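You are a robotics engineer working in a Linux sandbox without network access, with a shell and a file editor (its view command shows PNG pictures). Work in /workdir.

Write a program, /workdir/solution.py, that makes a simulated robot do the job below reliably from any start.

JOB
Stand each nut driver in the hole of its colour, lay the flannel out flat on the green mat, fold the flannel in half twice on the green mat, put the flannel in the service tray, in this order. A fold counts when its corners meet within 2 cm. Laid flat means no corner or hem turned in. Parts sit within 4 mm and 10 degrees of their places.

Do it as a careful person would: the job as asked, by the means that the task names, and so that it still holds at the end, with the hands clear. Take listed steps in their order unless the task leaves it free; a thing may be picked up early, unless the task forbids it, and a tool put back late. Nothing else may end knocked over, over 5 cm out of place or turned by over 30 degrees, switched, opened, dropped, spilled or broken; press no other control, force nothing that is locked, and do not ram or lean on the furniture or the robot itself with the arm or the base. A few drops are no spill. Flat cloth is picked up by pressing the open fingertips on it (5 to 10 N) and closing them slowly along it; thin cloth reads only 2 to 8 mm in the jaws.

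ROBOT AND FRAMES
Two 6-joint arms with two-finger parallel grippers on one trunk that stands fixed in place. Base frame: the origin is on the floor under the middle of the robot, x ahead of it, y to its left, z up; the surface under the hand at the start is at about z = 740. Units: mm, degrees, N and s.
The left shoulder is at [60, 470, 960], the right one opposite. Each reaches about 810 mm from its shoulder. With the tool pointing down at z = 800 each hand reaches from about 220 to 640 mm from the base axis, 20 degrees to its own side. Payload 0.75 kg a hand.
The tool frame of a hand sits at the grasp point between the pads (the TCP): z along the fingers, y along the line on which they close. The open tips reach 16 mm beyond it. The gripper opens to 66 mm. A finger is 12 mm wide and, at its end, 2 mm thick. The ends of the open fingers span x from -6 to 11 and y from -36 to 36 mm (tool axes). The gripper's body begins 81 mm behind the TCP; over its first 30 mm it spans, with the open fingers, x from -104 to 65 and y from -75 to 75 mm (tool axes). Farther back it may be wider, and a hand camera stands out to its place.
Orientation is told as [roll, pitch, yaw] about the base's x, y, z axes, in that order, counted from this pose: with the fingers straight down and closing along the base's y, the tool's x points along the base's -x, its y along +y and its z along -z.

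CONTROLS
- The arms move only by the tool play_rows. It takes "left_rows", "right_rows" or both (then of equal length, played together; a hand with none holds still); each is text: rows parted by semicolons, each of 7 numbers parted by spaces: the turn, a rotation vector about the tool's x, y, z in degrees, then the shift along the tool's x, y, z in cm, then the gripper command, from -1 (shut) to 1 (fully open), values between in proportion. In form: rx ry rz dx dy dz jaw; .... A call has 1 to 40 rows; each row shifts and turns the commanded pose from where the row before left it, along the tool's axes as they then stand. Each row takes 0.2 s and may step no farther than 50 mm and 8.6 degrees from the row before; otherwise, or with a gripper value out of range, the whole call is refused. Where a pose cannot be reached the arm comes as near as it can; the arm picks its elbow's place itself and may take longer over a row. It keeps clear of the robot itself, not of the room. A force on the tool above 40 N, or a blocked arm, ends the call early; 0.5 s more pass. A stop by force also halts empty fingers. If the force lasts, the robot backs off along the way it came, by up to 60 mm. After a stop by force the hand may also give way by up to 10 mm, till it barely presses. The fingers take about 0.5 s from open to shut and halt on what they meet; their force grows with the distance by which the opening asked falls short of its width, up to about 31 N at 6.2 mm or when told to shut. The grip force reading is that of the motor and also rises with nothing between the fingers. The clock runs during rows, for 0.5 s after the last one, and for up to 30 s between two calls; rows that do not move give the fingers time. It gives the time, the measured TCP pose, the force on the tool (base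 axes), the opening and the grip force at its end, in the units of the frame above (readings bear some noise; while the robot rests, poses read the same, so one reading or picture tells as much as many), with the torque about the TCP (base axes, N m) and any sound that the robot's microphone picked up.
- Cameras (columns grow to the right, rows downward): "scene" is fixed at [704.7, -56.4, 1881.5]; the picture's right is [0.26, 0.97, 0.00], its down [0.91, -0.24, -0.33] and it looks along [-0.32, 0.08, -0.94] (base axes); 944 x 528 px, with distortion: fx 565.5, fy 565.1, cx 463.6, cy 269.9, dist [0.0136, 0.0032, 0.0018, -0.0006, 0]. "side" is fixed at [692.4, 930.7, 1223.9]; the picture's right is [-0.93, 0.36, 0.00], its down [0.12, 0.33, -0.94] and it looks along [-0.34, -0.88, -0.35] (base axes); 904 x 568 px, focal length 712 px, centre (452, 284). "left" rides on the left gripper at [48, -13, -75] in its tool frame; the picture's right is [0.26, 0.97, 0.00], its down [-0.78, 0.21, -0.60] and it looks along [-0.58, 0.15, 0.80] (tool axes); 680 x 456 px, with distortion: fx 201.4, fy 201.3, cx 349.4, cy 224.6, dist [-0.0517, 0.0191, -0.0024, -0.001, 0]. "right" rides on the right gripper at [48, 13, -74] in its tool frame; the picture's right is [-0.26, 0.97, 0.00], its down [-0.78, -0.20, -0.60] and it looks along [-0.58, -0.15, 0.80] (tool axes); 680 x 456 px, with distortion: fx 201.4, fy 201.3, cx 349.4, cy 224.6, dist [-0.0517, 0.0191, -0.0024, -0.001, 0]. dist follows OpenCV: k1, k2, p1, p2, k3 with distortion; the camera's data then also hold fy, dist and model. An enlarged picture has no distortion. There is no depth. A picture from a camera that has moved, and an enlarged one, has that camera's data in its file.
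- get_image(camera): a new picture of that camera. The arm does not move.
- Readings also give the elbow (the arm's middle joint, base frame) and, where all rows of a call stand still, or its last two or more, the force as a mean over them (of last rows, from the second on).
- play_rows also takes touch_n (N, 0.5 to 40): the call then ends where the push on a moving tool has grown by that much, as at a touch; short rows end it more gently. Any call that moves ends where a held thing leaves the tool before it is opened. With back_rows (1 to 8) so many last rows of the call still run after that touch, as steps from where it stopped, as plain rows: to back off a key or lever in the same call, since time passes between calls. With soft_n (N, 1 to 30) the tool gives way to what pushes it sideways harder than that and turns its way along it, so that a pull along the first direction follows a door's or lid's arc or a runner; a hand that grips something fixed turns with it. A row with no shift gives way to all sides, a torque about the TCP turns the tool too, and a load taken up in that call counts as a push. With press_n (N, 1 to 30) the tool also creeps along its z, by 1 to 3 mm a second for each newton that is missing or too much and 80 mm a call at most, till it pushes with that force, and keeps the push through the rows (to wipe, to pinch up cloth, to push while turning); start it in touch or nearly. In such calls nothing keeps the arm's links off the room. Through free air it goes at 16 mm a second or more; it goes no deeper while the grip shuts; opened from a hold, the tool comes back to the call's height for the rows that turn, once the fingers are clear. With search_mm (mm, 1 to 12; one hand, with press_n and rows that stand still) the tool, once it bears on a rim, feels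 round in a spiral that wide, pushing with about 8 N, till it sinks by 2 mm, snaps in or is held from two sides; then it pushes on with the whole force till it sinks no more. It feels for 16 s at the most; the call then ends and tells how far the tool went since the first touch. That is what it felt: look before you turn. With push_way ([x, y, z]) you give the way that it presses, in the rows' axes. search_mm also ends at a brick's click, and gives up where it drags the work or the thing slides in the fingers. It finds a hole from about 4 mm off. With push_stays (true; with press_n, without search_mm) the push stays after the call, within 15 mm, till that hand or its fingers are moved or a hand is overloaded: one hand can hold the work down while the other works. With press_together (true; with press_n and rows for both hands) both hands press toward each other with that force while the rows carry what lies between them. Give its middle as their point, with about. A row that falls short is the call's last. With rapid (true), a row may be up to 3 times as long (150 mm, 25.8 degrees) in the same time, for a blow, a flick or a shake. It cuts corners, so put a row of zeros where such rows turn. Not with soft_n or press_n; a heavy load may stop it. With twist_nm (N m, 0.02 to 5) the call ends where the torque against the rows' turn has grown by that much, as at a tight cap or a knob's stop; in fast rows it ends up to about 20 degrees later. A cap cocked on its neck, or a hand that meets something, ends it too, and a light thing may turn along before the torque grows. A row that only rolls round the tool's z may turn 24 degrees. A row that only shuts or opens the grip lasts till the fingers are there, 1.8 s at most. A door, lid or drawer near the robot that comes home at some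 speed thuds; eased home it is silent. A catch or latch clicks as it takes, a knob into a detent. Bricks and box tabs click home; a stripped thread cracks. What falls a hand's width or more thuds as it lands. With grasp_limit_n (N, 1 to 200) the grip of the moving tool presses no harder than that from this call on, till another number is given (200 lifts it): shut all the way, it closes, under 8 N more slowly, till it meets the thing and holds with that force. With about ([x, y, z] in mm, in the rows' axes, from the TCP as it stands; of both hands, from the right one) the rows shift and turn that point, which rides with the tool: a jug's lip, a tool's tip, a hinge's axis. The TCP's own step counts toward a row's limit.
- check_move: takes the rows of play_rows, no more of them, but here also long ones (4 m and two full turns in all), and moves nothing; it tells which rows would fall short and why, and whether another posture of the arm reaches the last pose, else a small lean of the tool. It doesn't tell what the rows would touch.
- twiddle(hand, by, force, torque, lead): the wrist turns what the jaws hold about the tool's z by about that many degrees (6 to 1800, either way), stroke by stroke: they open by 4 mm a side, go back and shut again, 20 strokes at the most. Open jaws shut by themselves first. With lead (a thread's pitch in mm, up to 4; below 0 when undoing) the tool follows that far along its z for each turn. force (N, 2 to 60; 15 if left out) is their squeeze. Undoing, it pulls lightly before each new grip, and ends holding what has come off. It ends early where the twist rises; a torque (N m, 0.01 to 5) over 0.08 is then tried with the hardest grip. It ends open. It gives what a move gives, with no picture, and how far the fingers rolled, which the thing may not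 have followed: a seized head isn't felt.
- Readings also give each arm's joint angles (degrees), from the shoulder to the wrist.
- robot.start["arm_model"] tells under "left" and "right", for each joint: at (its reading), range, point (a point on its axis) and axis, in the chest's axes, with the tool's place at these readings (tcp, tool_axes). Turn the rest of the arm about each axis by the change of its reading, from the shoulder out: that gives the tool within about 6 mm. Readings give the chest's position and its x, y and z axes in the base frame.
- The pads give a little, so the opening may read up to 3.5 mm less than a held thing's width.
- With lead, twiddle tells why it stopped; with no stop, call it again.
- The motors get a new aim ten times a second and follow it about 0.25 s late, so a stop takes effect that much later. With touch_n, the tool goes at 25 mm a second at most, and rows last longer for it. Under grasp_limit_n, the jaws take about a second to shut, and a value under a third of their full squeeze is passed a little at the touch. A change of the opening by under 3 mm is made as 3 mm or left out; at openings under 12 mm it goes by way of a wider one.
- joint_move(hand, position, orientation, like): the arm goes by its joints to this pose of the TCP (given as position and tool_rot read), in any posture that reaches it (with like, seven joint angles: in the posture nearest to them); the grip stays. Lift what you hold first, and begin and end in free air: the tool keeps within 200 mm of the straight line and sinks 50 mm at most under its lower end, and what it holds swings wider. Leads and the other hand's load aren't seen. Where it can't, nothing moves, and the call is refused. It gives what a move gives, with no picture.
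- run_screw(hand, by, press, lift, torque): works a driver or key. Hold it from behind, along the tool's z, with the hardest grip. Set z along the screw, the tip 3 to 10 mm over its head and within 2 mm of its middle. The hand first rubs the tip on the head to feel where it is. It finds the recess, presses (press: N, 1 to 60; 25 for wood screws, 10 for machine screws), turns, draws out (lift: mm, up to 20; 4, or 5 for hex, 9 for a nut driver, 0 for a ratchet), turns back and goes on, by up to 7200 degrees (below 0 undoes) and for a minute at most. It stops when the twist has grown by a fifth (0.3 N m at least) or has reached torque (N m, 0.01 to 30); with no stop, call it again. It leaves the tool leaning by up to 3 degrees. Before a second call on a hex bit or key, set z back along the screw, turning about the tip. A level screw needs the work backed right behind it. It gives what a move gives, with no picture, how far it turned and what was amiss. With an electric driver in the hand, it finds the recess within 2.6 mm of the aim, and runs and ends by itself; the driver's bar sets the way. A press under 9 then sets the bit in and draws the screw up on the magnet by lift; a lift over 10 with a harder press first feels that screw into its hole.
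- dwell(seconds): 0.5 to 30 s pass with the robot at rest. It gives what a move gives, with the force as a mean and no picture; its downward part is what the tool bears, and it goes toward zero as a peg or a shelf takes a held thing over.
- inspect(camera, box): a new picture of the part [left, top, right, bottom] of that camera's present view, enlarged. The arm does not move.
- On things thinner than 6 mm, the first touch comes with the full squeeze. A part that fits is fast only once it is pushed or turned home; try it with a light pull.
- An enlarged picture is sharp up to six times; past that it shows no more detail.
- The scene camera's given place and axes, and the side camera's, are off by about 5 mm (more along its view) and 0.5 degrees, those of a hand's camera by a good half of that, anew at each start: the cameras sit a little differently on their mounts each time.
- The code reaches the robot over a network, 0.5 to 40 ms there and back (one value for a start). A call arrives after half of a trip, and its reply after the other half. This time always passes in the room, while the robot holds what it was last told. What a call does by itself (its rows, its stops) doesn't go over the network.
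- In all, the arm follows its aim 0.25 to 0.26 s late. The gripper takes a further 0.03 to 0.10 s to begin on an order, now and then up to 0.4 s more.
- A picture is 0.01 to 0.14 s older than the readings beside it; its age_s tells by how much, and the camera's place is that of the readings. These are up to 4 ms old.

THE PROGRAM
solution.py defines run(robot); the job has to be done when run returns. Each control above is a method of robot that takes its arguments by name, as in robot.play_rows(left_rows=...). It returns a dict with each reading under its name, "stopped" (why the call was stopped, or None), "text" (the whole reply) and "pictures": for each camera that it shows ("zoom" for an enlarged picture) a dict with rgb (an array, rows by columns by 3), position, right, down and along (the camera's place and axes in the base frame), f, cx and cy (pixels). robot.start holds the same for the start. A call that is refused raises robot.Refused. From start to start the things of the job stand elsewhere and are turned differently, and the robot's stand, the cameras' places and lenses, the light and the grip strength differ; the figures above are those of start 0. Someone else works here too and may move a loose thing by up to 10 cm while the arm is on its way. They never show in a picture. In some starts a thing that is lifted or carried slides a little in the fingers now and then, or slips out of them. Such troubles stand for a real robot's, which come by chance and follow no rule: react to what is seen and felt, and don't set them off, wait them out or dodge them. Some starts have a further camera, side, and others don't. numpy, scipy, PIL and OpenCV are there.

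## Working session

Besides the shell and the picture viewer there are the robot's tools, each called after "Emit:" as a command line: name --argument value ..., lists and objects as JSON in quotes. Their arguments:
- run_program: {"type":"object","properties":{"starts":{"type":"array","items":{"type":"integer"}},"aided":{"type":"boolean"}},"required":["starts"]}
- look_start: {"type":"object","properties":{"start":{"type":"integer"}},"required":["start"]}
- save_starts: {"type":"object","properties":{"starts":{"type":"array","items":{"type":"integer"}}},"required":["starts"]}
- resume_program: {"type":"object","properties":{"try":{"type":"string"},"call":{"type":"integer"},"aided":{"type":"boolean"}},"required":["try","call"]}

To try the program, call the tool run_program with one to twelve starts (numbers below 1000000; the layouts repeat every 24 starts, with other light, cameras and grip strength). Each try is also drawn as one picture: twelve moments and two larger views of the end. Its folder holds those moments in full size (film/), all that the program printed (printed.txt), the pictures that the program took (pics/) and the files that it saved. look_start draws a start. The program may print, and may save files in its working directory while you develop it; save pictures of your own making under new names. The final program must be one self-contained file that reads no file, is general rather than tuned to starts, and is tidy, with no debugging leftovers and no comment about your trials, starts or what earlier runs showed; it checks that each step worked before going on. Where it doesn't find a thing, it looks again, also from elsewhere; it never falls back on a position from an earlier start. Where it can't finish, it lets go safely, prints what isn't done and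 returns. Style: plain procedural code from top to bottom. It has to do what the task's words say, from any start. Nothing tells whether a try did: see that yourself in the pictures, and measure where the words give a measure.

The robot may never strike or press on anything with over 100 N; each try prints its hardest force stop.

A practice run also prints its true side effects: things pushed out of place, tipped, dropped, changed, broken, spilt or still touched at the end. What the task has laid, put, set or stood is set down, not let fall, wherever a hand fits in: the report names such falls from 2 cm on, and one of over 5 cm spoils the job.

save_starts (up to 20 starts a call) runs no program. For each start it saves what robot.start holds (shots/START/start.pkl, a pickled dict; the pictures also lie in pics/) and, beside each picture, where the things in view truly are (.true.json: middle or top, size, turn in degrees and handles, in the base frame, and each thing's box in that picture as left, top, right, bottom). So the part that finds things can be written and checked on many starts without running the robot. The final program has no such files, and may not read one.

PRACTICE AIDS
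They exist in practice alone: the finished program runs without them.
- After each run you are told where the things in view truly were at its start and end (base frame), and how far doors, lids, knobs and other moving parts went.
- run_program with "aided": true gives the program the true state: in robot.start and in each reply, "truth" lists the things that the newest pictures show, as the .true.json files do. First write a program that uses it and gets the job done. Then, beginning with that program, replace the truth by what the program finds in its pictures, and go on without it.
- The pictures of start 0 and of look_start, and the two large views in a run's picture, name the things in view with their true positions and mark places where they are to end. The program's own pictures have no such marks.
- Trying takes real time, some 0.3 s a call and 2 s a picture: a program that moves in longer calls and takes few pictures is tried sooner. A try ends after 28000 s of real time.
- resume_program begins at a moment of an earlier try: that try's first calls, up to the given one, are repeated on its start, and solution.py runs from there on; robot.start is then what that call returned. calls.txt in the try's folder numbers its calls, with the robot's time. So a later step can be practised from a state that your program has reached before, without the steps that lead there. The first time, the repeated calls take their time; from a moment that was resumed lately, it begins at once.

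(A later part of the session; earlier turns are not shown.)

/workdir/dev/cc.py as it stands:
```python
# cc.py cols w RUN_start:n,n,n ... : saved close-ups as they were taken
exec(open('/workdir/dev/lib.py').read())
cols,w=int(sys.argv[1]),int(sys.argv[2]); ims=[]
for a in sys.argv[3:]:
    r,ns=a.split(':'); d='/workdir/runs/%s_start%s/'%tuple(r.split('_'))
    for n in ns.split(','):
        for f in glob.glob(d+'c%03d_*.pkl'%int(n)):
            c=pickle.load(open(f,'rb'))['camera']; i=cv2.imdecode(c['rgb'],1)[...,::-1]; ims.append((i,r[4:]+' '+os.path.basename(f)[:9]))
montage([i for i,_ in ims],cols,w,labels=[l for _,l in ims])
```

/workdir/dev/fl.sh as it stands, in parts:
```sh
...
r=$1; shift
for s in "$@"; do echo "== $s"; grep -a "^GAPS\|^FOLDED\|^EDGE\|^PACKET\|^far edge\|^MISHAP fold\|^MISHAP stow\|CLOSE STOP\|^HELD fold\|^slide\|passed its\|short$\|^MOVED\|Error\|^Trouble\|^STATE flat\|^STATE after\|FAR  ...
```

```bash
cd /workdir; ls runs/106_start122/h11[5-9]* runs/106_start127/h0{58,59,60,61}* runs/106_start128/h07[2-5]* runs/106_start120/h0{78,79,80,81}* 2>/dev/null; cat dev/pick.py; python3 dev/cc.py 4 440 106_122:117,118 106_127:59,60 106_128:73,74 106_120:79,80 106_140:72,73
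```

```text
runs/106_start120/h079_right.jpg
runs/106_start120/h080_right.jpg
runs/106_start122/h117_right.jpg
runs/106_start122/h118_right.jpg
runs/106_start127/h059_right.jpg
runs/106_start127/h060_right.jpg
runs/106_start128/h073_right.jpg
runs/106_start128/h074_right.jpg
# pick.py cols w RUN_start:lo-hi ... : all saved pictures with counts in these ranges
exec(open('/workdir/dev/lib.py').read())
cols,w=int(sys.argv[1]),int(sys.argv[2]); ims=[]; box=eval(os.environ.get('BOX','None'))
for a in sys.argv[3:]:
    r,rng=a.split(':'); lo,hi=map(int,rng.split('-')); d='/workdir/runs/%s_start%s/'%tuple(r.split('_'))
    fs=sorted([f for p in os.environ.get('PATS','s*_*.jpg v*.jpg h*.jpg').split() for f in glob.glob(d+p) if lo<=int(os.path.basename(f)[1:4])<=hi],key=lambda f:(int(os.path.basename(f)[1:4]),os.path.basename(f)[0]!='v',f))
    for f in fs:
        i=cv2.imread(f)[...,::-1]; n=os.path.basename(f)
        i=i[65:-65,65:-50] if n[0]=='v' else i if n[0]=='h' else i[box[1]:box[3],box[0]:box[2]] if box else i[:450,180:700]
        ims.append((i,r[4:]+' '+n[:8]))
montage([i for i,_ in ims],cols,w,labels=[l for _,l in ims])
```

View /workdir/dev/v.jpg

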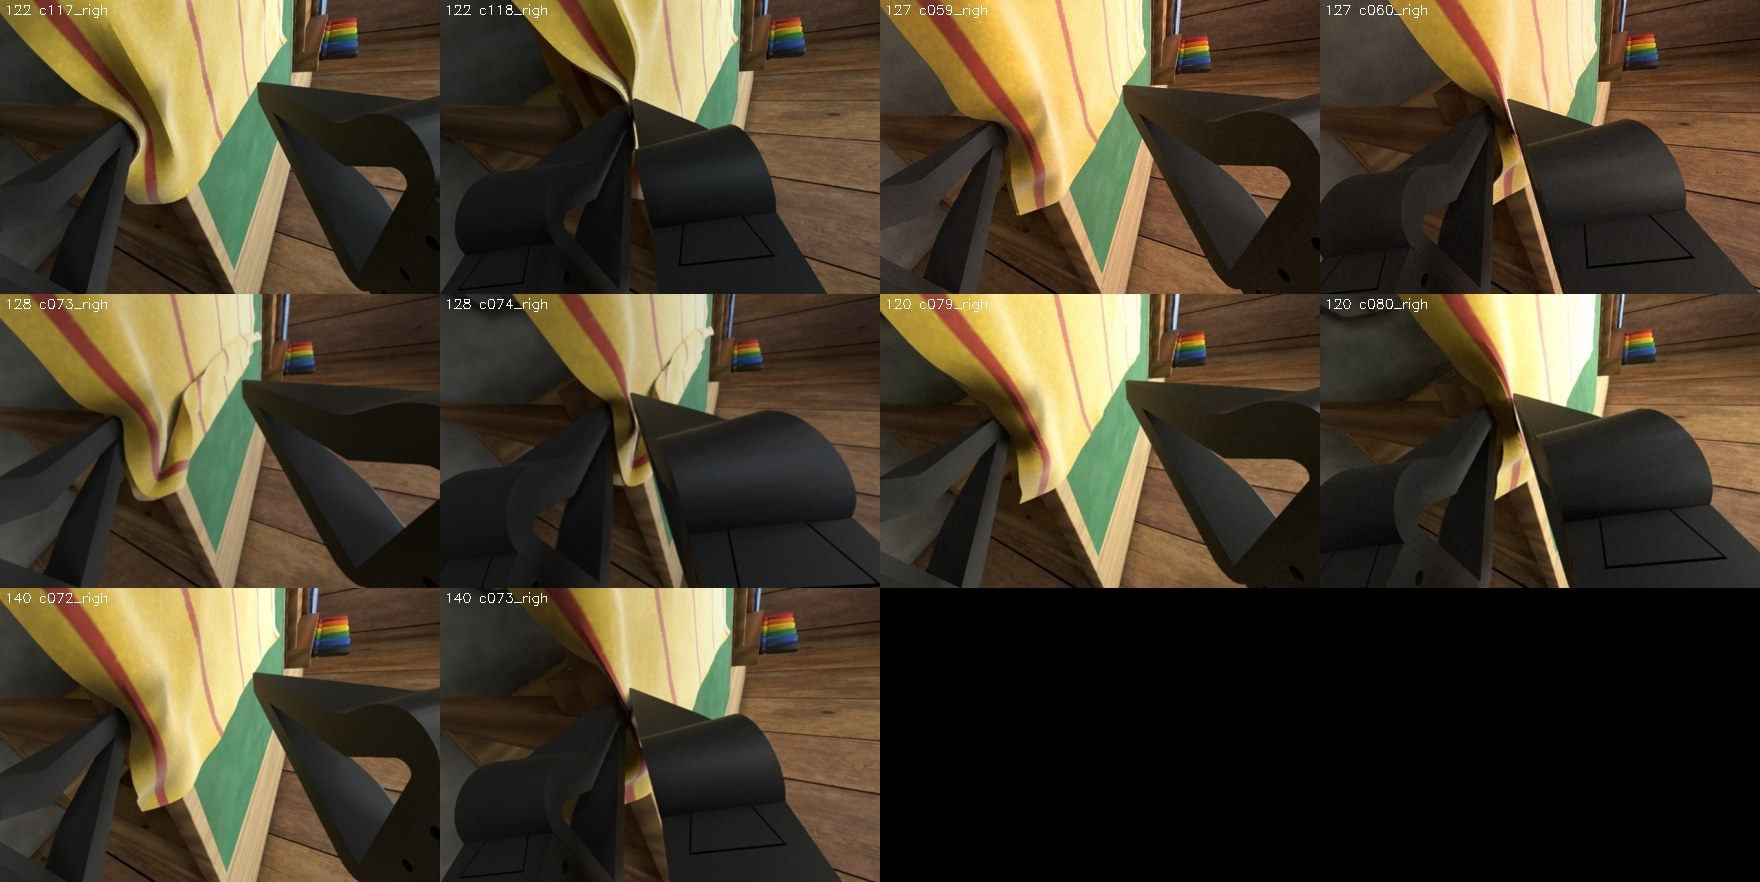

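```bash
cd /workdir; for s in 120 121 122 123 125 127 128 130 134 138 140 141; do echo == $s; grep -a "^HELD fold\|^TIPS\|^MARKS\|^LACK\|^EDGE\|^GAPS2 patted\|^GAPS1 patted\|^LOWER\|^MISHAP fold\|^STATE fold2" runs/106_start$s/log.txt | sed 's/\(\.[0-9]\)[0-9]*/\1/g; s/  */ /g' | awk '/^STATE fold2/{print;skip=1;next} /^GAPS1/{skip=0} /^LOWER|^MISHAP/{print;next} !skip{print}' | cut -c1-100; done
```

```text
== 120
GAPS1 patted [2, -2, 1] [-1, 3, 4] 3d 5
EDGE 392.5 -90.5 -192.3 1.9
EDGE 392.5 -89.6 -284.3 -0.5
TIPS [ 63 -33 -38] [66.0]
HELD fold 11.0 32.4
TIPS [ 65 -21 -14] [11.0]
MARKS [-131. -68. 85.] 74
LACK 39.0
MARKS [-152. -69.5 45. ] 56
LACK 0.5
MARKS [-160. -73.6 36. ] 60
GAPS2 patted [-2, -2, 1] [4, -1, 2] [-4, -4, 7] 3d 10 xy 9
STATE fold2 t 709.7
LOWER HALF 196.0
== 121
GAPS1 patted [1, 5, 7] [-2, 2, 11] 3d 11
EDGE 395.6 -90.4 -196.0 0.9
EDGE 395.6 -88.7 -285.5 -0.1
TIPS [ 75 -42 -22] [66.1]
HELD fold 7.6 33.1
TIPS [ 74 -27 -8] [7.6]
MARKS [-140. nan 76.] 0
LACK 21.0
MARKS [-145. nan 55.] 0
LACK 0.0
MARKS [-154. nan 46.] 0
GAPS2 patted [4, -1, 2] [0, 3, 3] [-2, 1, 8] 3d 9 xy 6
STATE fold2 t 960.7
LOWER HALF 200.0
== 122
GAPS1 patted [-5, -7, 4] [-5, -1, 1] 3d 9
EDGE 396.4 -95.4 -189.9 -1.1
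EDGE 396.4 -97.2 -285.5 -1.8
TIPS [ 61 -31 -52] [66.1]
HELD fold 2.4 33.0
TIPS [ 54 -17 -26] [2.4]
MARKS [-159. -50.9 78. ] 65
LACK 14.9
MARKS [-165.5 -45.1 63. ] 127
LACK -5.9
MARKS [-166.5 -49.1 60. ] 132
GAPS2 patted [217, 81, 12] [214, 71, 6] [220, 67, 6] 3d 231 xy 231
STATE fold2 t 988.9
LOWER HALF 226.5
MISHAP fold the corners of a fold do not meet
GAPS1 patted [2, -9, 17] [1, -4, 4] 3d 19
EDGE 401.4 -99.2 -174.8 -3.5
== 123
GAPS1 patted [-1, -1, 9] [1, -2, 6] 3d 9
EDGE 393.0 -88.6 -204.0 1.0
EDGE 393.0 -86.1 -280.4 0.6
TIPS [ 76 -36 -27] [66.0]
HELD fold 2.2 33.1
TIPS [ 75 -21 -4] [2.2]
MARKS [-126. -61.7 84. ] 309
LACK 31.7
MARKS [-142. -60.6 nan] 208
LACK -1.1
MARKS [-138. -57.2 50. ] 193
GAPS2 patted [-2, -2, 6] [8, 1, 6] [-1, -2, 1] 3d 11 xy 10
STATE fold2 t 904.4
LOWER HALF 188.0
== 125
GAPS1 patted [-3, -14, 26] [7, 7, 7] 3d 30
EDGE 398.9 -96.3 -159.9 0.1
EDGE 398.9 -91.6 -282.8 0.8
TIPS [ 77 -35 -34] [66.1]
HELD fold 2.3 26.9
TIPS [ 75 -21 -10] [2.3]
MARKS [-141. -65.8 74. ] 82
LACK 25.8
MARKS [-149. -66.1 48. ] 77
LACK 0.1
MARKS [-158. -71.3 39. ] 78
GAPS2 patted [-5, 5, 6] [0, -2, 3] [1, -5, 1] 3d 13 xy 12
STATE fold2 t 843.9
LOWER HALF 197.0
== 127
GAPS1 patted [1, 6, 2] [-1, 2, 6] 3d 6
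EDGE 396.5 -94.6 -195.3 0.3
EDGE 396.5 -94.8 -285.7 -0.1
TIPS [ 71 -36 -39] [65.9]
HELD fold 9.2 33.0
TIPS [ 68 -25 -18] [9.2]
MARKS [-181. -75.9 79. ] 30
LACK 40.9
MARKS [-189. -67.8 40. ] 48
LACK -6.2
MARKS [-190. -68.4 37. ] 58
GAPS2 patted [-172, -108, 0] [-40, -27, 5] [-33, -28, 6] 3d 203 xy 203
STATE fold2 t 780.2
LOWER HALF 227.0
MISHAP fold the corners of a fold do not meet
GAPS1 patted [-4, 3, 8] [2, 12, 8] 3d 14
EDGE 395.9 -89.7 -193.9 1.6
EDGE 395.9 -90.1 -287.1 0.3
TIPS [ 75 -37 -28] [65.9]
HELD fold 2.7 33.3
TIPS [ 68 -23 -26] [2.7]
MARKS [-136. -64.9 78. ] 54
LACK 28.9
MARKS [-149. -65.2 50. ] 54
LACK 1.2
MARKS [-159. -72.8 39. ] 65
GAPS2 patted [2, 2, 1] [-7, 1, 4] [-4, 3, 11] 3d 12 xy 9
STATE fold2 t 1354.7
LOWER HALF 198.0
== 128
GAPS1 patted [-30, 2, 7] [-18, 24, 18] 3d 36
EDGE 394.0 -100.3 -194.4 1.0
EDGE 394.0 -97.6 -283.9 0.5
TIPS [ 59 -15 -7] [65.9]
HELD fold 11.0 21.6
TIPS [58 0 8] [11.0]
MARKS [-175. -68.5 85. ] 131
LACK 39.5
MARKS [-187. -67. 45.] 189
LACK -2.0
MARKS [-191.5 -73. 38. ] 170
GAPS2 patted [7, 55, 8] [-4, 50, 3] [-164, -48, 9] 3d 199 xy 199
STATE fold2 t 782.9
LOWER HALF 229.5
MISHAP fold the corners of a fold do not meet
GAPS1 patted [-3, 5, 10] [2, 5, 4] 3d 12
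EDGE 394.9 -82.5 -200.8 3.1
EDGE 394.9 -84.4 -283.8 -0.1
TIPS [ 69 -35 -38] [65.9]
HELD fold 9.3 23.8
TIPS [ 65 -9 -30] [9.3]
MARKS [-138. -61.4 77. ] 185
LACK 24.4
MARKS [-147. -61.7 51. ] 85
LACK -1.3
MARKS [-155. -63.8 44. ] 54
GAPS2 patted [5, 0, 2] [1, 0, 6] [-1, 0, 12] 3d 12 xy 6
STATE fold2 t 1161.3
LOWER HALF 199.0
== 130
GAPS1 patted [0, -2, 12] [0, -4, 7] 3d 12
EDGE 396.1 -99.9 -176.2 -3.9
EDGE 396.1 -90.4 -286.9 -1.5
TIPS [ 61 -32 -49] [66.0]
HELD fold 3.5 31.2
TIPS [ 58 -15 -30] [3.5]
MARKS [-131. -60.2 80. ] 203
LACK 26.2
MARKS [-141. -58.5 54. ] 181
LACK -1.5
MARKS [-149. -64.6 47. ] 91
GAPS2 patted [2, -4, 11] [12, -3, 0] [-1, -3, 1] 3d 15 xy 13
STATE fold2 t 817.5
LOWER HALF 196.0
== 134
GAPS1 patted [-2, -4, 8] [-21, -16, 2] 3d 26
MISHAP fold the corners of a fold do not meet
GAPS1 patted [13, -2, 6] [1, 3, 1] 3d 14
EDGE 395.6 -60.5 -190.3 1.1
EDGE 395.6 -56.7 -280.6 1.2
TIPS [ 81 -32 -33] [66.1]
HELD fold 2.4 25.3
TIPS [ 80 -19 -10] [2.4]
MARKS [-128. -62.6 86. ] 73
LACK 34.6
MARKS [-144. -57. 51.] 106
LACK -6.0
MARKS [-145. -57. 48.] 96
GAPS2 patted [-1, -13, 1] [5, -11, 4] [1, -12, 6] 3d 13 xy 13
STATE fold2 t 1252.6
LOWER HALF 193.0
== 138
== 140
GAPS1 patted [-1, -2, 11] [1, -1, 6] 3d 11
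EDGE 398.0 -97.1 -171.1 -2.0
EDGE 398.0 -88.7 -286.3 -0.0
TIPS [ 67 -30 -42] [66.0]
HELD fold 3.6 33.1
TIPS [ 63 -15 -27] [3.6]
MARKS [-128. -63.1 73. ] 173
LACK 22.1
MARKS [-146. -64.4 51. ] 166
LACK 1.4
MARKS [-146. -65.5 41. ] 127
GAPS2 patted [-2, -5, 6] [11, -2, 5] [-2, -2, 1] 3d 14 xy 13
STATE fold2 t 742.0
LOWER HALF 187.0
MISHAP fold the corners of a fold do not meet
GAPS1 patted [-3, 4, 5] [2, 4, 10] 3d 11
EDGE 395.8 -97.6 -190.0 -0.4
EDGE 395.8 -89.3 -285.4 -0.0
TIPS [ 63 -28 -48] [66.0]
HELD fold 6.3 3.3
TIPS [ 61 -14 -29] [6.3]
MARKS [-130. -63.1 76. ] 164
LACK 25.1
MARKS [-146. -62.4 51. ] 167
LACK -0.6
MARKS [-147. -65.5 42. ] 117
GAPS2 patted [0, 0, 6] [11, 0, 4] [2, 1, 1] 3d 12 xy 11
STATE fold2 t 1249.1
LOWER HALF 189.0
MISHAP fold the corners of a fold do not meet
== 141
GAPS1 patted [-6, 4, 6] [3, -1, 7] 3d 9
EDGE 391.4 -92.3 -193.9 0.0
EDGE 391.4 -83.4 -280.9 0.0
TIPS [ 55 -27 -47] [66.0]
HELD fold 9.8 22.2
TIPS [ 56 -11 -27] [9.8]
MARKS [-129. -54.4 82. ] 90
LACK 22.4
MARKS [-137. -53.7 60. ] 46
LACK -0.3
MARKS [-146. -59.8 51. ] 45
GAPS2 patted [-8, 2, 12] [4, 3, 3] [3, 4, 1] 3d 16 xy 12
STATE fold2 t 798.5
LOWER HALF 197.0
```

```bash
cd /workdir; tail -n 45 runs/106_start130/log.txt | cut -c1-220
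```

```text
TOP 83 [ 413.9 -353.4] [[494, -268, 741], [498, -266, 752], [497, -256, 741], [497, -269, 742]]
STATE fold2 t 817.5
LOWER HALF 196.0
DEPTHS [199 200 200 200 199 200 200 200 201 200 200 199 201 202 202 203 203 203 203 203 203 203]
FOLDED? [168.3 198.3 163.4 195.9] [198.8 203.1] [199.2 169.7] share 0.261
STRAY 0
STATE after2 t 817.5
   pic c084_scenez
TRUTH [[494, -268, 741], [498, -266, 752], [497, -256, 741], [497, -269, 742]] {'top_z': 761.0, 'lies_open': 0.26}
cloth share 0.26 [(322, -448, 97, 0.4), (494, -459, 95, 0.4), (503, -259, 101, 0.51), (334, -252, 109, 0.93)]
striped [ 0.7 -3.   0.5 13. ] depth 199.3522153280322
PACKET [199.4 169.7] fold at [-82.8 -75.7] way -92 inside -328
STATE packet84 t 817.5
GAPS2 look [2, -4, 11] [12, -3, 0] [-1, -3, 1] 3d 15 xy 13
EDGE 199.35221532803223 -84.63304480905133 -75.61950179548602 -1.9860927691804307
slide [   0.3 -208.4] 1.9860927691804307 ('right', array([ 411. , -367.5]), 0)
[1524  820.6] n10  | r [ 411.9 -364.2  784. ] e[ 0.9  3.4 -0. ] q[ 15  21 115   4  44  30] F[2 0 2] w66.0 g0 
[1525  821.3] n1  | r [ 411.3 -367.1  782.4] e[ 0.3  0.4 -1.6] q[ 14  21 116   3  43  30] F[ 6  2 -4] w66.0 g0 
   pic c085_scenez
[1530  823.1] n6  | r [ 410.3 -368.5  744.2] e[-0.7 -1.   0.2] q[ 14  27 116   3  37  30] F[1 2 4] w66.0 g0 
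[1557  829.8] n30 {'press_n': 3.0} | r [ 415.6 -581.4  742.8] e[ 4.3  0.4 -1.2] q[-19  28 114   3  38  -5] F[-3  3  5] w66.0 g0 
[1564  831.5] n6  | r [ 413.3 -583.6  801.2] e[-2.3 -2.1 -1.5] q[-19  20 114   3  47  -6] F[ 0  1 -5] w66.0 g0 
[1566  832.8] n4  | r [ 408.6 -583.2  912.1] e[-6.9 -1.7 -2.9] q[-20   7 107   3  66  -6] F[ 0  1 -4] w66.0 g0 
[1566  833.6] n0 {'joints': 1} | r [ 408.2 -584.4  914.6] e[-7.4 -2.9 -0.4] q[-20   7 107   3  66  -6] F[ 1  1 -4] w66.0 g0 
[1569  836.3] n11  | r [ 230.4 -389.8  993.3] e[-1.8 -0.1  3.3] q[ 23 -32 129   3  83  -4] F[5 1 2] w66.0 g0 
   pic c086_scenez
TRUTH [[495, -478, 741], [499, -477, 752], [498, -467, 741], [499, -480, 742]] {'top_z': 762.0, 'lies_open': 0.25}
cloth share 0.24 [(337, -649, 113, 0.27), (504, -655, 95, 0.3), (500, -464, 98, 0.47), (335, -470, 117, 0.79)]
EDGE 199.35221532803223 -74.94174969508197 -290.6800362369733 0.5095849103581713
STATE edge86 t 836.3
Traceback (most recent call last):
  File "solution.py", line 2717, in run
    steps[0][1]()
    ~~~~~~~~~~~^^
  File "solution.py", line 2605, in stow_flannel
    take_at_edge(packet, STRIP_DEPTH / 2, -32)
    ~~~~~~~~~~~~^^^^^^^^^^^^^^^^^^^^^^^^^^^^^^
  File "solution.py", line 2434, in take_at_edge
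    if take_jutting_end("right", cloth, right - bite * direction(way), way, (low, 0), 62):
       ~~~~~~~~~~~~~~~~^^^^^^^^^^^^^^^^^^^^^^^^^^^^^^^^^^^^^^^^^^^^^^^^^^^^^^^^^^^^^^^^^^
  File "solution.py", line 2405, in take_jutting_end
    raise Trouble("the folded flannel is out of reach")
<run_path>.Trouble: the folded flannel is out of reach

[1572  838.2] n6  | r [ 249.7 -471.2  992. ] e[-0.3 -1.2  2. ] q[ -3 -31 129   3  83  -4] F[-4  1 -4] w66.0 g0 
```

```bash
cd /workdir; grep -a -n "STATE fold2" runs/106_start134/log.txt; awk '/^STATE fold2/{f=1} f' runs/106_start134/log.txt | cut -c1-200 | head -70; cat src/a_geometry.py | sed -n 1,194p | grep -n "def postures" -A45
```

```text
998:STATE fold2 t 1252.6
STATE fold2 t 1252.6
LOWER HALF 193.0
DEPTHS [201 201 201 203 201 201 203 203 203 203 201 203 201 201 200 201 200 201 201 201 203 201]
FOLDED? [166.4 200.  158.6 198.3] [202.  201.4] [200.6 169.5] share 0.262
STRAY 0
STATE after2 t 1252.6
[2579 1256.0] n13  | l [110.4 283.3 992.3] e[ 1.2 -3.1  2.3] q[-76 -30 128   1  79  -3] F[ 2 -4  0] w30.1 g0 
   pic c129_scenez
TRUTH [[395, 145, 742], [393, 151, 745], [394, 147, 747], [382, 146, 741]] {'top_z': 764.0, 'lies_open': 0.26}
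cloth share 0.26 [(241, -66, 100, 0.44), (410, -50, 100, 0.4), (390, 151, 102, 1.0), (227, 137, 109, 0.96)]
striped [ 0.5 -3.   0.9 13. ] depth 200.45855140684307
PACKET [200.5 169.3] fold at [-58.7 -78.4] way -85 inside -332
STATE packet129 t 1256.0
GAPS2 look [-2, -13, 1] [4, -11, 4] [0, -12, 6] 3d 13 xy 13
EDGE 200.4585514068431 -60.31502195161699 -78.58915395117097 5.352438277384692
slide [  -0.2 -205.4] -5.352438277384692 ('right', array([315.9,  28. ]), 0)
[2588 1261.4] n22  | r [314.   29.  780.8] e[-1.8  1.  -3.2] q[63 54 53  1 71  7] F[0 1 3] w66.1 g0 
[2589 1262.1] n1  | r [315.6  26.1 778.8] e[-0.3 -1.9 -5.2] q[62 54 53  1 71  7] F[ 5 11  0] w66.1 g0 
[2590 1262.8] n1  | r [315.3  25.  777.2] e[-0.6 -2.9 -6.8] q[62 54 54  1 71  7] F[ 8 11 -4] w66.1 g0 
[2591 1263.5] n1  | r [316.2  26.9 783.3] e[ 0.4 -1.  -0.7] q[62 54 54  1 71  7] F[ 1  1 -4] w66.1 g0 
   pic c130_scenez
[2596 1265.3] n6  | r [315.7  27.6 743.3] e[-0.2 -0.3 -0.7] q[62 57 54  1 66  7] F[0 1 4] w66.1 g0 
[2628 1271.8] n30 {'press_n': 3.0} | r [ 320.6 -170.3  742.9] e[ 4.9 13.1 -1.1] q[ 49  30 110   2  36  -3] F[3 9 9] w65.8 g0 
[2635 1273.6] n6  | r [ 316.3 -184.   790.9] e[ -4.4 -13.7 -12. ] q[ 48  22 112   2  42  -3] F[-1  1 -6] w66.1 g0 
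[2637 1276.7] n13  | l [246.2 469.8 991.9] e[-3.8 -0.2  1.9] q[  0 -32 130   0  80  -1] F[-2 -1 -1] w30.1 g0 
[2638 1278.0] n4  | r [ 315.4 -184.9  902. ] e[ -5.2 -14.5 -13. ] q[ 48   9 106   1  61  -3] F[-1  0 -4] w66.1 g0 
[2639 1278.7] n0 {'joints': 1} | r [ 315.2 -185.2  903.1] e[ -5.4 -14.9 -11.9] q[ 48   9 105   1  61  -3] F[ 1  1 -3] w66.1 g0 
[2642 1281.6] n12  | r [ 248.3 -470.3  993.2] e[-1.7 -0.3  3.2] q[ -1 -32 129   1  80  -5] F[5 1 2] w66.1 g0 
   pic c131_scenez
TRUTH [[408, -68, 742], [406, -63, 745], [408, -67, 747], [395, -66, 741]] {'top_z': 764.0, 'lies_open': 0.25}
cloth share 0.25 [(238, -257, 104, 0.3), (405, -254, 100, 0.3), (404, -64, 99, 1.0), (238, -67, 111, 0.88)]
EDGE 200.4585514068431 -63.75914246408828 -286.60127947252636 0.7401066701059733
STATE edge131 t 1281.6
[2648 1286.0] n19  | r [ 323.6 -276.7  737.6] e[ 3.3 -1.1  0.5] q[  0  43 133  90  60 -91] F[-3 -1  5] w66.1 g0 
[2649 1286.8] n1  | r [ 324.  -276.3  735.9] e[ 3.8 -0.7 -1.3] q[  1  43 133  90  60 -91] F[-5  0  4] w66.1 g0 
[2650 1287.5] n1  | r [ 322.7 -275.3  736.4] e[ 2.4  0.3 -0.8] q[  1  44 133  90  61 -91] F[2 0 2] w66.1 g0 
[2651 1288.2] n1  | r [ 321.3 -275.2  737.4] e[1.1 0.4 0.2] q[  1  44 133  89  61 -91] F[ 3  0 -8] w66.1 g0 
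   pic c132_scenez
[2654 1290.0] n6  | r [ 321.2 -221.3  736.6] e[ 1.6 -0.7 -0.5] q[ 12  43 132 101  59 -90] F[-2 -2 -1] w66.1 g0 
[2658 1291.5] n5  | r [ 322.  -220.9  769.2] e[ 2.4 -0.3  0. ] q[ 12  36 134  98  59 -84] F[ 3  1 -7] w66.1 g0 
   pic c133_rightz
TIPS [ 73 154 -28] [66.1]
[2671 1294.1] n10  | r [ 322.9 -235.2  747. ] e[3.1 0.9 1. ] q[  9  41 133  97  60 -88] F[-4  1  5] w3.8 g25 
HELD fold 3.8 25.0
   pic c134_rightz
TIPS [ 72 169  -5] [3.8]
[2691 1296.7] n10  | r [ 319.2 -211.2  794.2] e[-0.6 -0.1 -0.8] q[ 44  20 115   2  43  39] F[-4 -6  2] w3.1 g25 
[2701 1298.2] n5  | r [ 368.8 -212.7  794.1] e[-1.  -1.6 -0.9] q[ 39  25 106   1  48   6] F[-6 -4  1] w3.1 g25 
[2711 1299.9] n6  | r [ 417.9 -183.6  793.3] e[-1.9 -2.4 -1.7] q[ 39  34  90   1  55 -30] F[-7 -4  1] w3.1 g25 
[2720 1301.7] n6  | r [ 442.8 -123.4  792.6] e[-2.1 -2.2 -2.4] q[ 42  43  72   1  63 -67] F[-8 -7  1] w3.1 g25 
[2734 1303.6] n7  | r [432.8 -38.3 790.2] e[-2.2 -2.1 -4.8] q[  49   55   49    1   74 -104] F[-10 -12   1] w3.1 g25 
[2747 1305.3] n6  | r [403.7  62.3 790.4] e[-1.3 -1.5 -4.6] q[  57   61   38    1   67 -127] F[ -8 -12   2] w3.1 g25 
wall end [-171. -167.] 77.20000000000005
[2776 1309.1] n16  | r [312.9 254.7 808.8] e[  5.8 -10.5  -8.4] q[  71   67   43    1    9 -112] F[3 8 3] w3.1 g25 fell short
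      TEXT right hand out of reach, approached as far as the arm can: row 16 (row 16: the arm would meet the robot's body; short by 6.0 mm and 5.0 degrees) right joints allow a turn about the tool's z
MISHAP stow out of reach
[2783 1310.2] n2  | l [246.3 470.6 991.4] e[-3.7  0.6  1.4] q[  0 -32 130   0  80  -2] F[ 1 -1  0] w30.1 g0 | r [313.1 254.5 808.7] e[ 0.2 -0.1 -0.1] q[  71   67   43    1   10 -112] F[ 7 12  1] w30.4
[2792 1311.7] n5  | l [ 247.3  470.4 1051. ] e[-2.7  0.4  1. ] q[  0 -32 118   0  92  -2] F[-4  1 -4] w30.1 g0 | r [307.5 254.5 863.9] e[-5.4 -0.1 -4.9] q[  71   61   44    0   15 -112] F[ 1  1 -5] w3
[2798 1314.8] n13  | l [109.6 285.3 989.7] e[ 0.4 -1.2 -0.3] q[-76 -30 129   0  79  -3] F[ 2 -5  2] w30.1 g0 
[2799 1315.8] n2  | r [306.7 254.8 912.2] e[-6.2  0.2 -2.8] q[  71   57   42    0   21 -112] F[ 2  1 -4] w30.4 g0 
[2800 1316.5] n0 {'joints': 1} | r [306.5 254.3 911.6] e[-6.4 -0.4 -3.4] q[  71   57   42    0   21 -112] F[ 0 -2  0] w30.4 g0 
[2807 1322.8] n29  | r [ 249.  -469.5  992.3] e[-1.   0.5  2.3] q[ -1 -31 129   1  80  -5] F[5 1 2] w30.4 g0 
   pic c135_scenez
TRUTH [[257, 143, 742], [260, 138, 745], [257, 141, 747], [269, 142, 741]] {'top_z': 771.0, 'lies_open': 0.16}
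cloth share 0.17 [(251, 137, 101, 1.0), (419, 158, 108, 0.72), (412, 270, 103, 0.3), (239, 271, 104, 0.3), (234, 219, 144, 0.0)]
Traceback (most recent call last):
  File "solution.py", line 2717, in run
    steps[0][1]()
    ~~~~~~~~~~~^^
  File "solution.py", line 2588, in stow_flannel
164:def postures(hand, place, axes, point=TIP, margin=0.0):
165-    """All joint angles within the joints' ranges that give exactly this pose."""
166-    model = S.model[hand]
167-    level = turned([-model[9], -model[10], 0])
168-    wrist = level @ (place - axes @ (point + WRIST * UP) - SHOULDER[hand] - model[6:9])
169-    upper = length(UPPER_ARM)
170-    cosine = (wrist @ wrist - upper ** 2 - FOREARM ** 2) / (2 * upper * FOREARM)
171-    if abs(cosine) > 1:
172-        return []
173-    bend, crank = np.degrees(np.arccos(cosine)), heading(UPPER_ARM[[2, 0]])
174-    q1, q3 = heading(wrist), bend + crank
175-    q2 = heading([wrist[2], length(wrist[:2])]) - heading([upper, 0] + FOREARM * direction(bend)) - crank
176-    rest = (about_z(q1) @ about_y(q2 + q3)).T @ level @ axes
177-    q4, q6 = heading(rest[:2, 2]), heading([-rest[2, 0], rest[2, 1]])
178-    q5 = np.degrees(np.arccos(np.clip(rest[2, 2], -1, 1)))
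179-    found = wrap(np.array([[q1, q2, q3, q4, q5, q6], [q1, q2, q3, q4 + 180, -q5, q6 + 180]]) - model[:6])
180-    return [q for q in found if np.all((q > JOINT_LOW + margin) & (q < JOINT_HIGH - margin))]
181-
182-
183-def other_hand(hand):
184-    return HANDS[1 - HANDS.index(hand)]
185-
186-
187-def bearing(hand, place):
188-    return heading(np.asarray(place)[:2] - SHOULDER[hand][:2])
189-
190-
191-def distance_from(hand, place):
192-    return length(np.asarray(place)[..., :2] - SHOULDER[hand][:2])
193-
194-
```

```bash
cd /workdir; python3 dev/cc.py 2 700 106_134:131,135; grep -n "TRAY_INSIDE =\|TRAY_OUTSIDE =\|TRAY_INSIDE,\ TRAY\|TRAY_FLOOR_Z" src/[a-c]_*.py | head; ls runs/106_start134/film | tail -3
```

```text
src/a_geometry.py:33:RAIL_Z, TRAY_FLOOR_Z = 798.0, 746.0
src/a_geometry.py:34:TRAY_OUTSIDE = ((-267.0, -165.0), (25.0, 165.0))
src/a_geometry.py:35:TRAY_INSIDE = ((-259.0, -157.0), (-25.0, 157.0))
09_1215s.png
10_1292s.png
11_1326s.pnggrep: warning: stray \ before white space
```

View /workdir/dev/v.jpg

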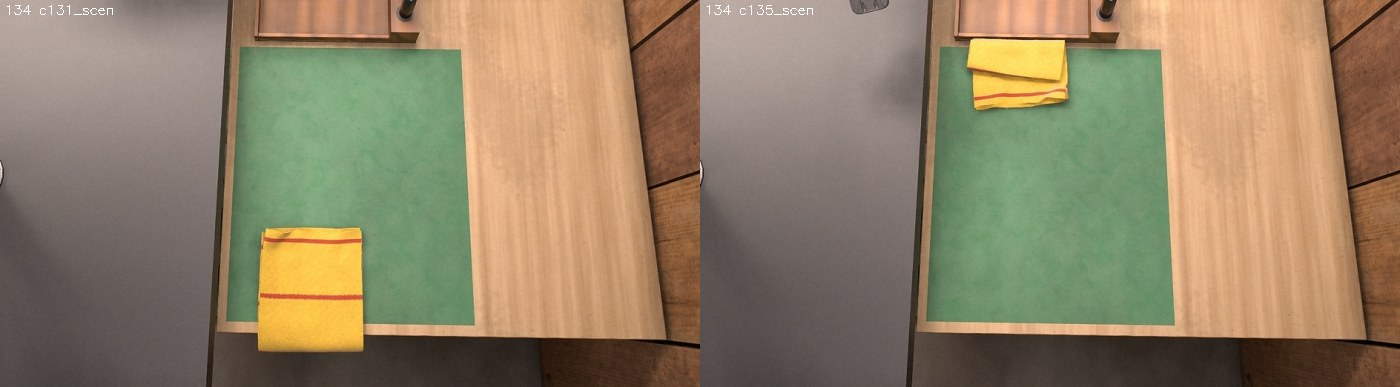

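```bash
cd /workdir; for s in 123 120; do awk '/^STATE after2/{f=1} f' runs/106_start$s/log.txt | grep -a -A22 "^wall end" | cut -c1-190; done; PATS='h*.jpg' python3 dev/pick.py 4 440 106_123:95-200 106_120:86-200
```

```text
wall end [-160.6 -128. ] 59.51999999999998
[1734  950.6] n16  | r [427.7 200.2 794.5] e[ 1.6 -3.3 -5.1] q[  62   67   45   -2    8 -117] F[2 1 3] w3.1 g33 
[1737  951.4] n1  | r [426.4 202.3 796. ] e[ 0.2 -1.2 -3.5] q[  62   68   45    2    7 -120] F[-3 -5  2] w3.1 g33 
GAPS2 wall [5, -2, 7] [14, 3, 3] [-1, -1, 1] 3d 16 xy 16
[1747  953.0] n5  | r [422.8 202.6 800.1] e[ -3.3  -0.9 -11.4] q[  62   67   46    0    8 -119] F[ 8 15 -4] w63.9 g0 
[1751  954.1] n3  | r [422.5 201.7 824.1] e[ -3.6  -1.8 -17.4] q[  62   64   47    0   10 -119] F[ 9 15 -6] w64.3 g0 
[1756  960.8] n31  | r [ 250.4 -466.9  992.8] e[0.4 3.1 2.8] q[ -1 -32 129   3  81  -4] F[4 0 3] w64.3 g0 
   pic c132_scenez
TRUTH [[373, 86, 741], [372, 81, 747], [376, 73, 746], [372, 87, 742]] {'top_z': 776.0, 'lies_open': 0.24}
cloth share 0.21 [(351, 213, 96, 0.3), (355, 190, 96, 0.3), (377, 72, 106, 0.46), (542, 109, 100, 1.0), (511, 285, 95, 0.3), (343, 256, 96, 0.3)]
striped [ 0.2 13.  -0.2 -3. ] depth 171.92870912004275
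PACKET [171.9 167. ] fold at [-64.5 346. ] way 98 inside 93
STATE packet132 t 960.8
GAPS2 look [5, -2, 6] [13, 1, 5] [-1, -1, 1] 3d 15 xy 15
slide in [-154.8  -88. ] 0
[1761  964.6] n15  | l [434.  244.3 796.4] e[1.8 0.8 2.4] q[-32  29  98   1  54  52] F[1 0 2] w66.0 g0 
[1761  965.3] n1  | l [436.2 242.9 795.7] e[ 4.1 -0.6  1.7] q[-32  30  97   1  54  51] F[-6  4  2] w66.0 g0 
[1761  966.0] n1  | l [434.  242.8 794.3] e[ 1.8 -0.7  0.3] q[-32  30  97   1  54  51] F[ 6 -3 -2] w66.0 g0 
[1762  966.8] n1  | l [431.5 244.3 792.4] e[-0.6  0.8 -1.6] q[-32  30  98   1  54  52] F[ 8 -3 -4] w66.0 g0 
   pic c133_scenez
[1765  968.5] n6  | l [433.5 242.6 754.9] e[ 1.3 -0.9  0.9] q[-32  34  98   1  48  52] F[0 0 2] w66.0 g0 
[1790  974.1] n25 {'press_n': 3.0} | l [445.2 403.  750.2] e[ 7.4 -9.5 -3.8] q[-10  28 112   0  39  82] F[ 5 -4  7] w66.0 g0 
[1797  975.8] n6  | l [440.9 410.3 803.5] e[-4.3  7.2 -6.7] q[ -9  20 113   0  47  83] F[ 0  0 -5] w66.0 g0 
wall end [-155. -107.] 50.0
[1443  754.6] n16  | r [379.  171.6 781.8] e[ 1.8 -2.9 -8.2] q[  62   67   36    4   43 -118] F[-1 -4  2] w3.0 g33 
[1449  755.6] n1  | r [379.3 172.6 779.9] e[  2.1  -1.9 -10.1] q[  62   67   36    4   42 -118] F[ 8 13 -2] w3.0 g33 
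[1454  756.3] n1  | r [378.9 172.6 781.5] e[ 1.7 -1.9 -8.5] q[  62   66   37    5   42 -118] F[10 19 -5] w3.0 g33 
[1458  757.0] n1  | r [376.1 171.5 784. ] e[-1.1 -3.  -6. ] q[  62   66   37    4   43 -118] F[ 1  0 -5] w3.0 g33 
[1463  757.8] n1  | r [377.2 176.3 792.2] e[-0.1  1.8  2.2] q[  62   66   37    5   42 -118] F[ 7 13 -4] w3.0 g33 
GAPS2 wall [-2, -2, 1] [3, -2, 3] [2, -4, 4] 3d 6 xy 5
[1477  759.5] n5  | r [375.5 170.8 789.6] e[ -1.7  -3.7 -12.4] q[  62   65   37    4   44 -118] F[ 1  1 -2] w64.0 g0 
[1478  760.7] n3  | r [374.3 170.  814.1] e[ -2.9  -4.5 -17.9] q[  62   63   37    5   47 -118] F[ 4  9 -3] w64.0 g0 
[1486  767.4] n31  | r [ 249.6 -470.3  992.5] e[-0.4 -0.3  2.5] q[ -2 -31 128   5  83  -3] F[4 0 3] w64.0 g0 
   pic c094_scenez
TRUTH [[313, 53, 742], [313, 49, 744], [312, 50, 745], [315, 52, 741]] {'top_z': 776.0, 'lies_open': 0.24}
cloth share 0.24 [(310, 46, 105, 1.0), (476, 54, 96, 1.0), (467, 235, 96, 0.3), (296, 228, 94, 0.3)]
striped [ 0.7 13.   0.3 -3. ] depth 181.728552338753
PACKET [181.7 169.6] fold at [-57.7 361.3] way 94 inside 108
STATE packet94 t 767.4
GAPS2 look [-1, -2, 1] [3, -2, 3] [2, -3, 4] 3d 5 xy 4
slide in [-149.9  -73. ] 0
[1493  771.5] n16  | l [383.5 208.2 797.4] e[ 1.4 -0.4  3.4] q[-40  26 103   1  49  45] F[2 0 3] w66.0 g0 
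[1494  772.3] n1  | l [383.2 207.5 794. ] e[ 1.  -1.1 -0. ] q[-40  26 103   1  49  45] F[ 1 -1  2] w66.0 g0 
   pic c095_scenez
[1499  774.1] n6  | l [382.5 208.1 755. ] e[ 0.4 -0.5  1. ] q[-40  31 104   1  43  45] F[2 1 3] w66.0 g0 
[1529  779.3] n23 {'press_n': 3.0} | l [389.3 354.2 749.2] e[ 8.  -8.3 -4.8] q[-21  23 122   1  32  68] F[ 5 -6  7] w66.0 g0 
```

View /workdir/dev/v.jpg

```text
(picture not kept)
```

```bash
cd /workdir; cat dev/lib.py | head -40; cat dev/t61.py | head -80; grep -a "TEXT" runs/106_start134/log.txt | tail -2 | cut -c1-600; grep -an "joint_move\|play_rows" runs/106_start134/calls.txt | tail -12 | cut -c1-150
```

```text
import glob, json, sys
import os; os.path.exists("/workdir/dev/v.jpg") and os.remove("/workdir/dev/v.jpg")
for f in sorted(glob.glob('/workdir/src/[a-y]_*.py')): exec(compile(open(f).read(), f, 'exec'))
np.set_printoptions(precision=1, suppress=True, linewidth=200)
def read_pose0(r,h): return np.array(r[h+'_position'],float), Rotation.from_euler('xyz',r[h+'_tool_rot'],degrees=True).as_matrix()@FINGERS_DOWN
def blank(st):
    S.offset={h:np.zeros(6) for h in HANDS}; S.mount={n:np.zeros(6) for n in HANDS+('scene',)}
    S.scene_place=st['pictures']['scene']['position']; S.tray=None; S.work_centre=np.array([450.,0]); S.holes={}
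    S.lens_place={}
    for h in HANDS:
        p,R=read_pose0(st,h); S.lens_place[h]=R.T@(st['pictures'][h]['position']-p)
def truth_of(s):
    tj=json.load(open(f'/workdir/shots/{s}/pics/000_scene.true.json'))['things']
    T=np.array([o for o in tj if o['name']=='service tray' and 'centre' in o][0]['centre']); return T,np.array([T[0]+27,T[1]-410,740.])
def blank(st):
    class R: start=st
    begin(R)

def load_pic(f):
    d=pickle.load(open(f,'rb')); d['camera']['rgb']=np.ascontiguousarray(cv2.imdecode(d['camera']['rgb'],1)[...,::-1])
    S.tray=d['tray']; S.mat=d['mat']; S.holes=d['holes']; return SimpleNamespace(**d)
def montage(ims,cols,w,out='/workdir/dev/v.jpg',labels=None):
    ims=[cv2.resize(np.clip(i,0,255).astype(np.uint8)[...,::-1].copy(),(w,int(i.shape[0]*w/i.shape[1])),interpolation=cv2.INTER_AREA) for i in ims]
    for i,l in zip(ims,labels or []): cv2.putText(i,str(l),(4,14),0,.45,(255,255,255),1)
    h=max(i.shape[0] for i in ims); ims=[np.vstack([i,np.zeros((h-i.shape[0],w,3),np.uint8)]) for i in ims]
    while len(ims)%cols: ims.append(np.zeros((h,w,3),np.uint8))
    cv2.imwrite(out,np.vstack([np.hstack(ims[i:i+cols]) for i in range(0,len(ims),cols)]),[cv2.IMWRITE_JPEG_QUALITY,88])
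exec(open('/workdir/dev/mock.py').read())
real_slide = slide
def slide(cloth, spots, shift, turn=0.0):
    before = MOCK.rows; real_slide(cloth, spots, shift, turn)
    if MOCK.rows == before: print("   !! no slide", sys._getframe(1).f_code.co_name, shift)
    else: MOCK.cloth = MOCK.cloth + shift @ about_z(S.mat[2])[:2, :2]
real_lead = lead_edge
def lead_edge(ends, way, height, tilt, *a):
    real_lead(ends, way, height, tilt, *a)
    for h, e in ends.items():
        miss = length(aimed_at(h)[0] - above_mat(e, height))
        if miss > 2: print("   !! lead short", h, sys._getframe(1).f_code.co_name, height, "%.0f" % miss)
    if sys._getframe(1).f_code.co_name == "draw_near" and height > 100:
        w = sys._getframe(1).f_locals; MOCK.cloth = rect(w["wanted"] + 3 - 166, w["side"] + w["inset"], 166, 392); print("   wanted %.0f side %.0f inset %.0f" % (w["wanted"], w["side"], w["inset"]))
    if sys._getframe(1).f_code.co_name == "turn_over" and height == 22:
        MOCK.cloth = rect(*MOCK.cloth[0], 166, 194)
real_come = come_over
def come_over(spots, *a):
    p = real_come(spots, *a); print("   over", len(spots), p and (p.hand[0], p.lean), end=""); return p
for lay in map(int, sys.argv[1:]):
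    print("layout", lay); mock_state(LAYOUTS[lay]); MOCK.verbose = len(sys.argv) == 2; S.misses = dict(left=0, right=0)
    MOCK.cloth = rect(near_limit() + 5, home_side(), 335, 392)
    try:
        inset = take_near_edge(look_at_cloth())
        fold_marks = lambda tip, way: np.full(3, np.nan); fold_again(fold_once(inset)); packet = look_at_cloth()
        take_at_edge(packet, 83, -32); draw_on_to_wall()
        e = to_frame(S.tray, aimed_at("right")[0]); print("   wall", e, aimed_at("right")[0][2] - 740)
        f = from_frame(S.tray, [e[0], e[1] + 45]); m = to_frame(S.mat, f); MOCK.cloth = rect(m[0] - 83, m[1], 166, 190); MOCK.stripes = [17, 107]
        (draw_into_tray if e[1] < WALL else slide_into_tray)(look_at_cloth(middle=from_frame(S.mat, [0, 200])), f, S.mat[2] + 90)
    except Trouble as e: print("TROUBLE", e)
    print("   rows s", MOCK.rows / 5)
      TEXT right joints allow a turn about the tool's z of: [120.0, -220.0] stopped in row 4 (right hand): the held thing left the tool; the commanded pose is now the measured one
      TEXT right hand out of reach, approached as far as the arm can: row 16 (row 16: the arm would meet the robot's body; short by 6.0 mm and 5.0 degrees) right joints allow a turn about the tool's z of: [290.0, 0.0]
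756:756 1299.9 s play_rows
757:757 1301.7 s play_rows
758:758 1303.6 s play_rows
759:759 1305.3 s play_rows
760:760 1309.1 s play_rows
761:761 1310.2 s play_rows
762:762 1311.7 s play_rows
763:763 1314.8 s play_rows
764:764 1315.8 s play_rows
765:765 1316.5 s joint_move
766:766 1322.8 s play_rows
768:768 1326.0 s play_rows
```

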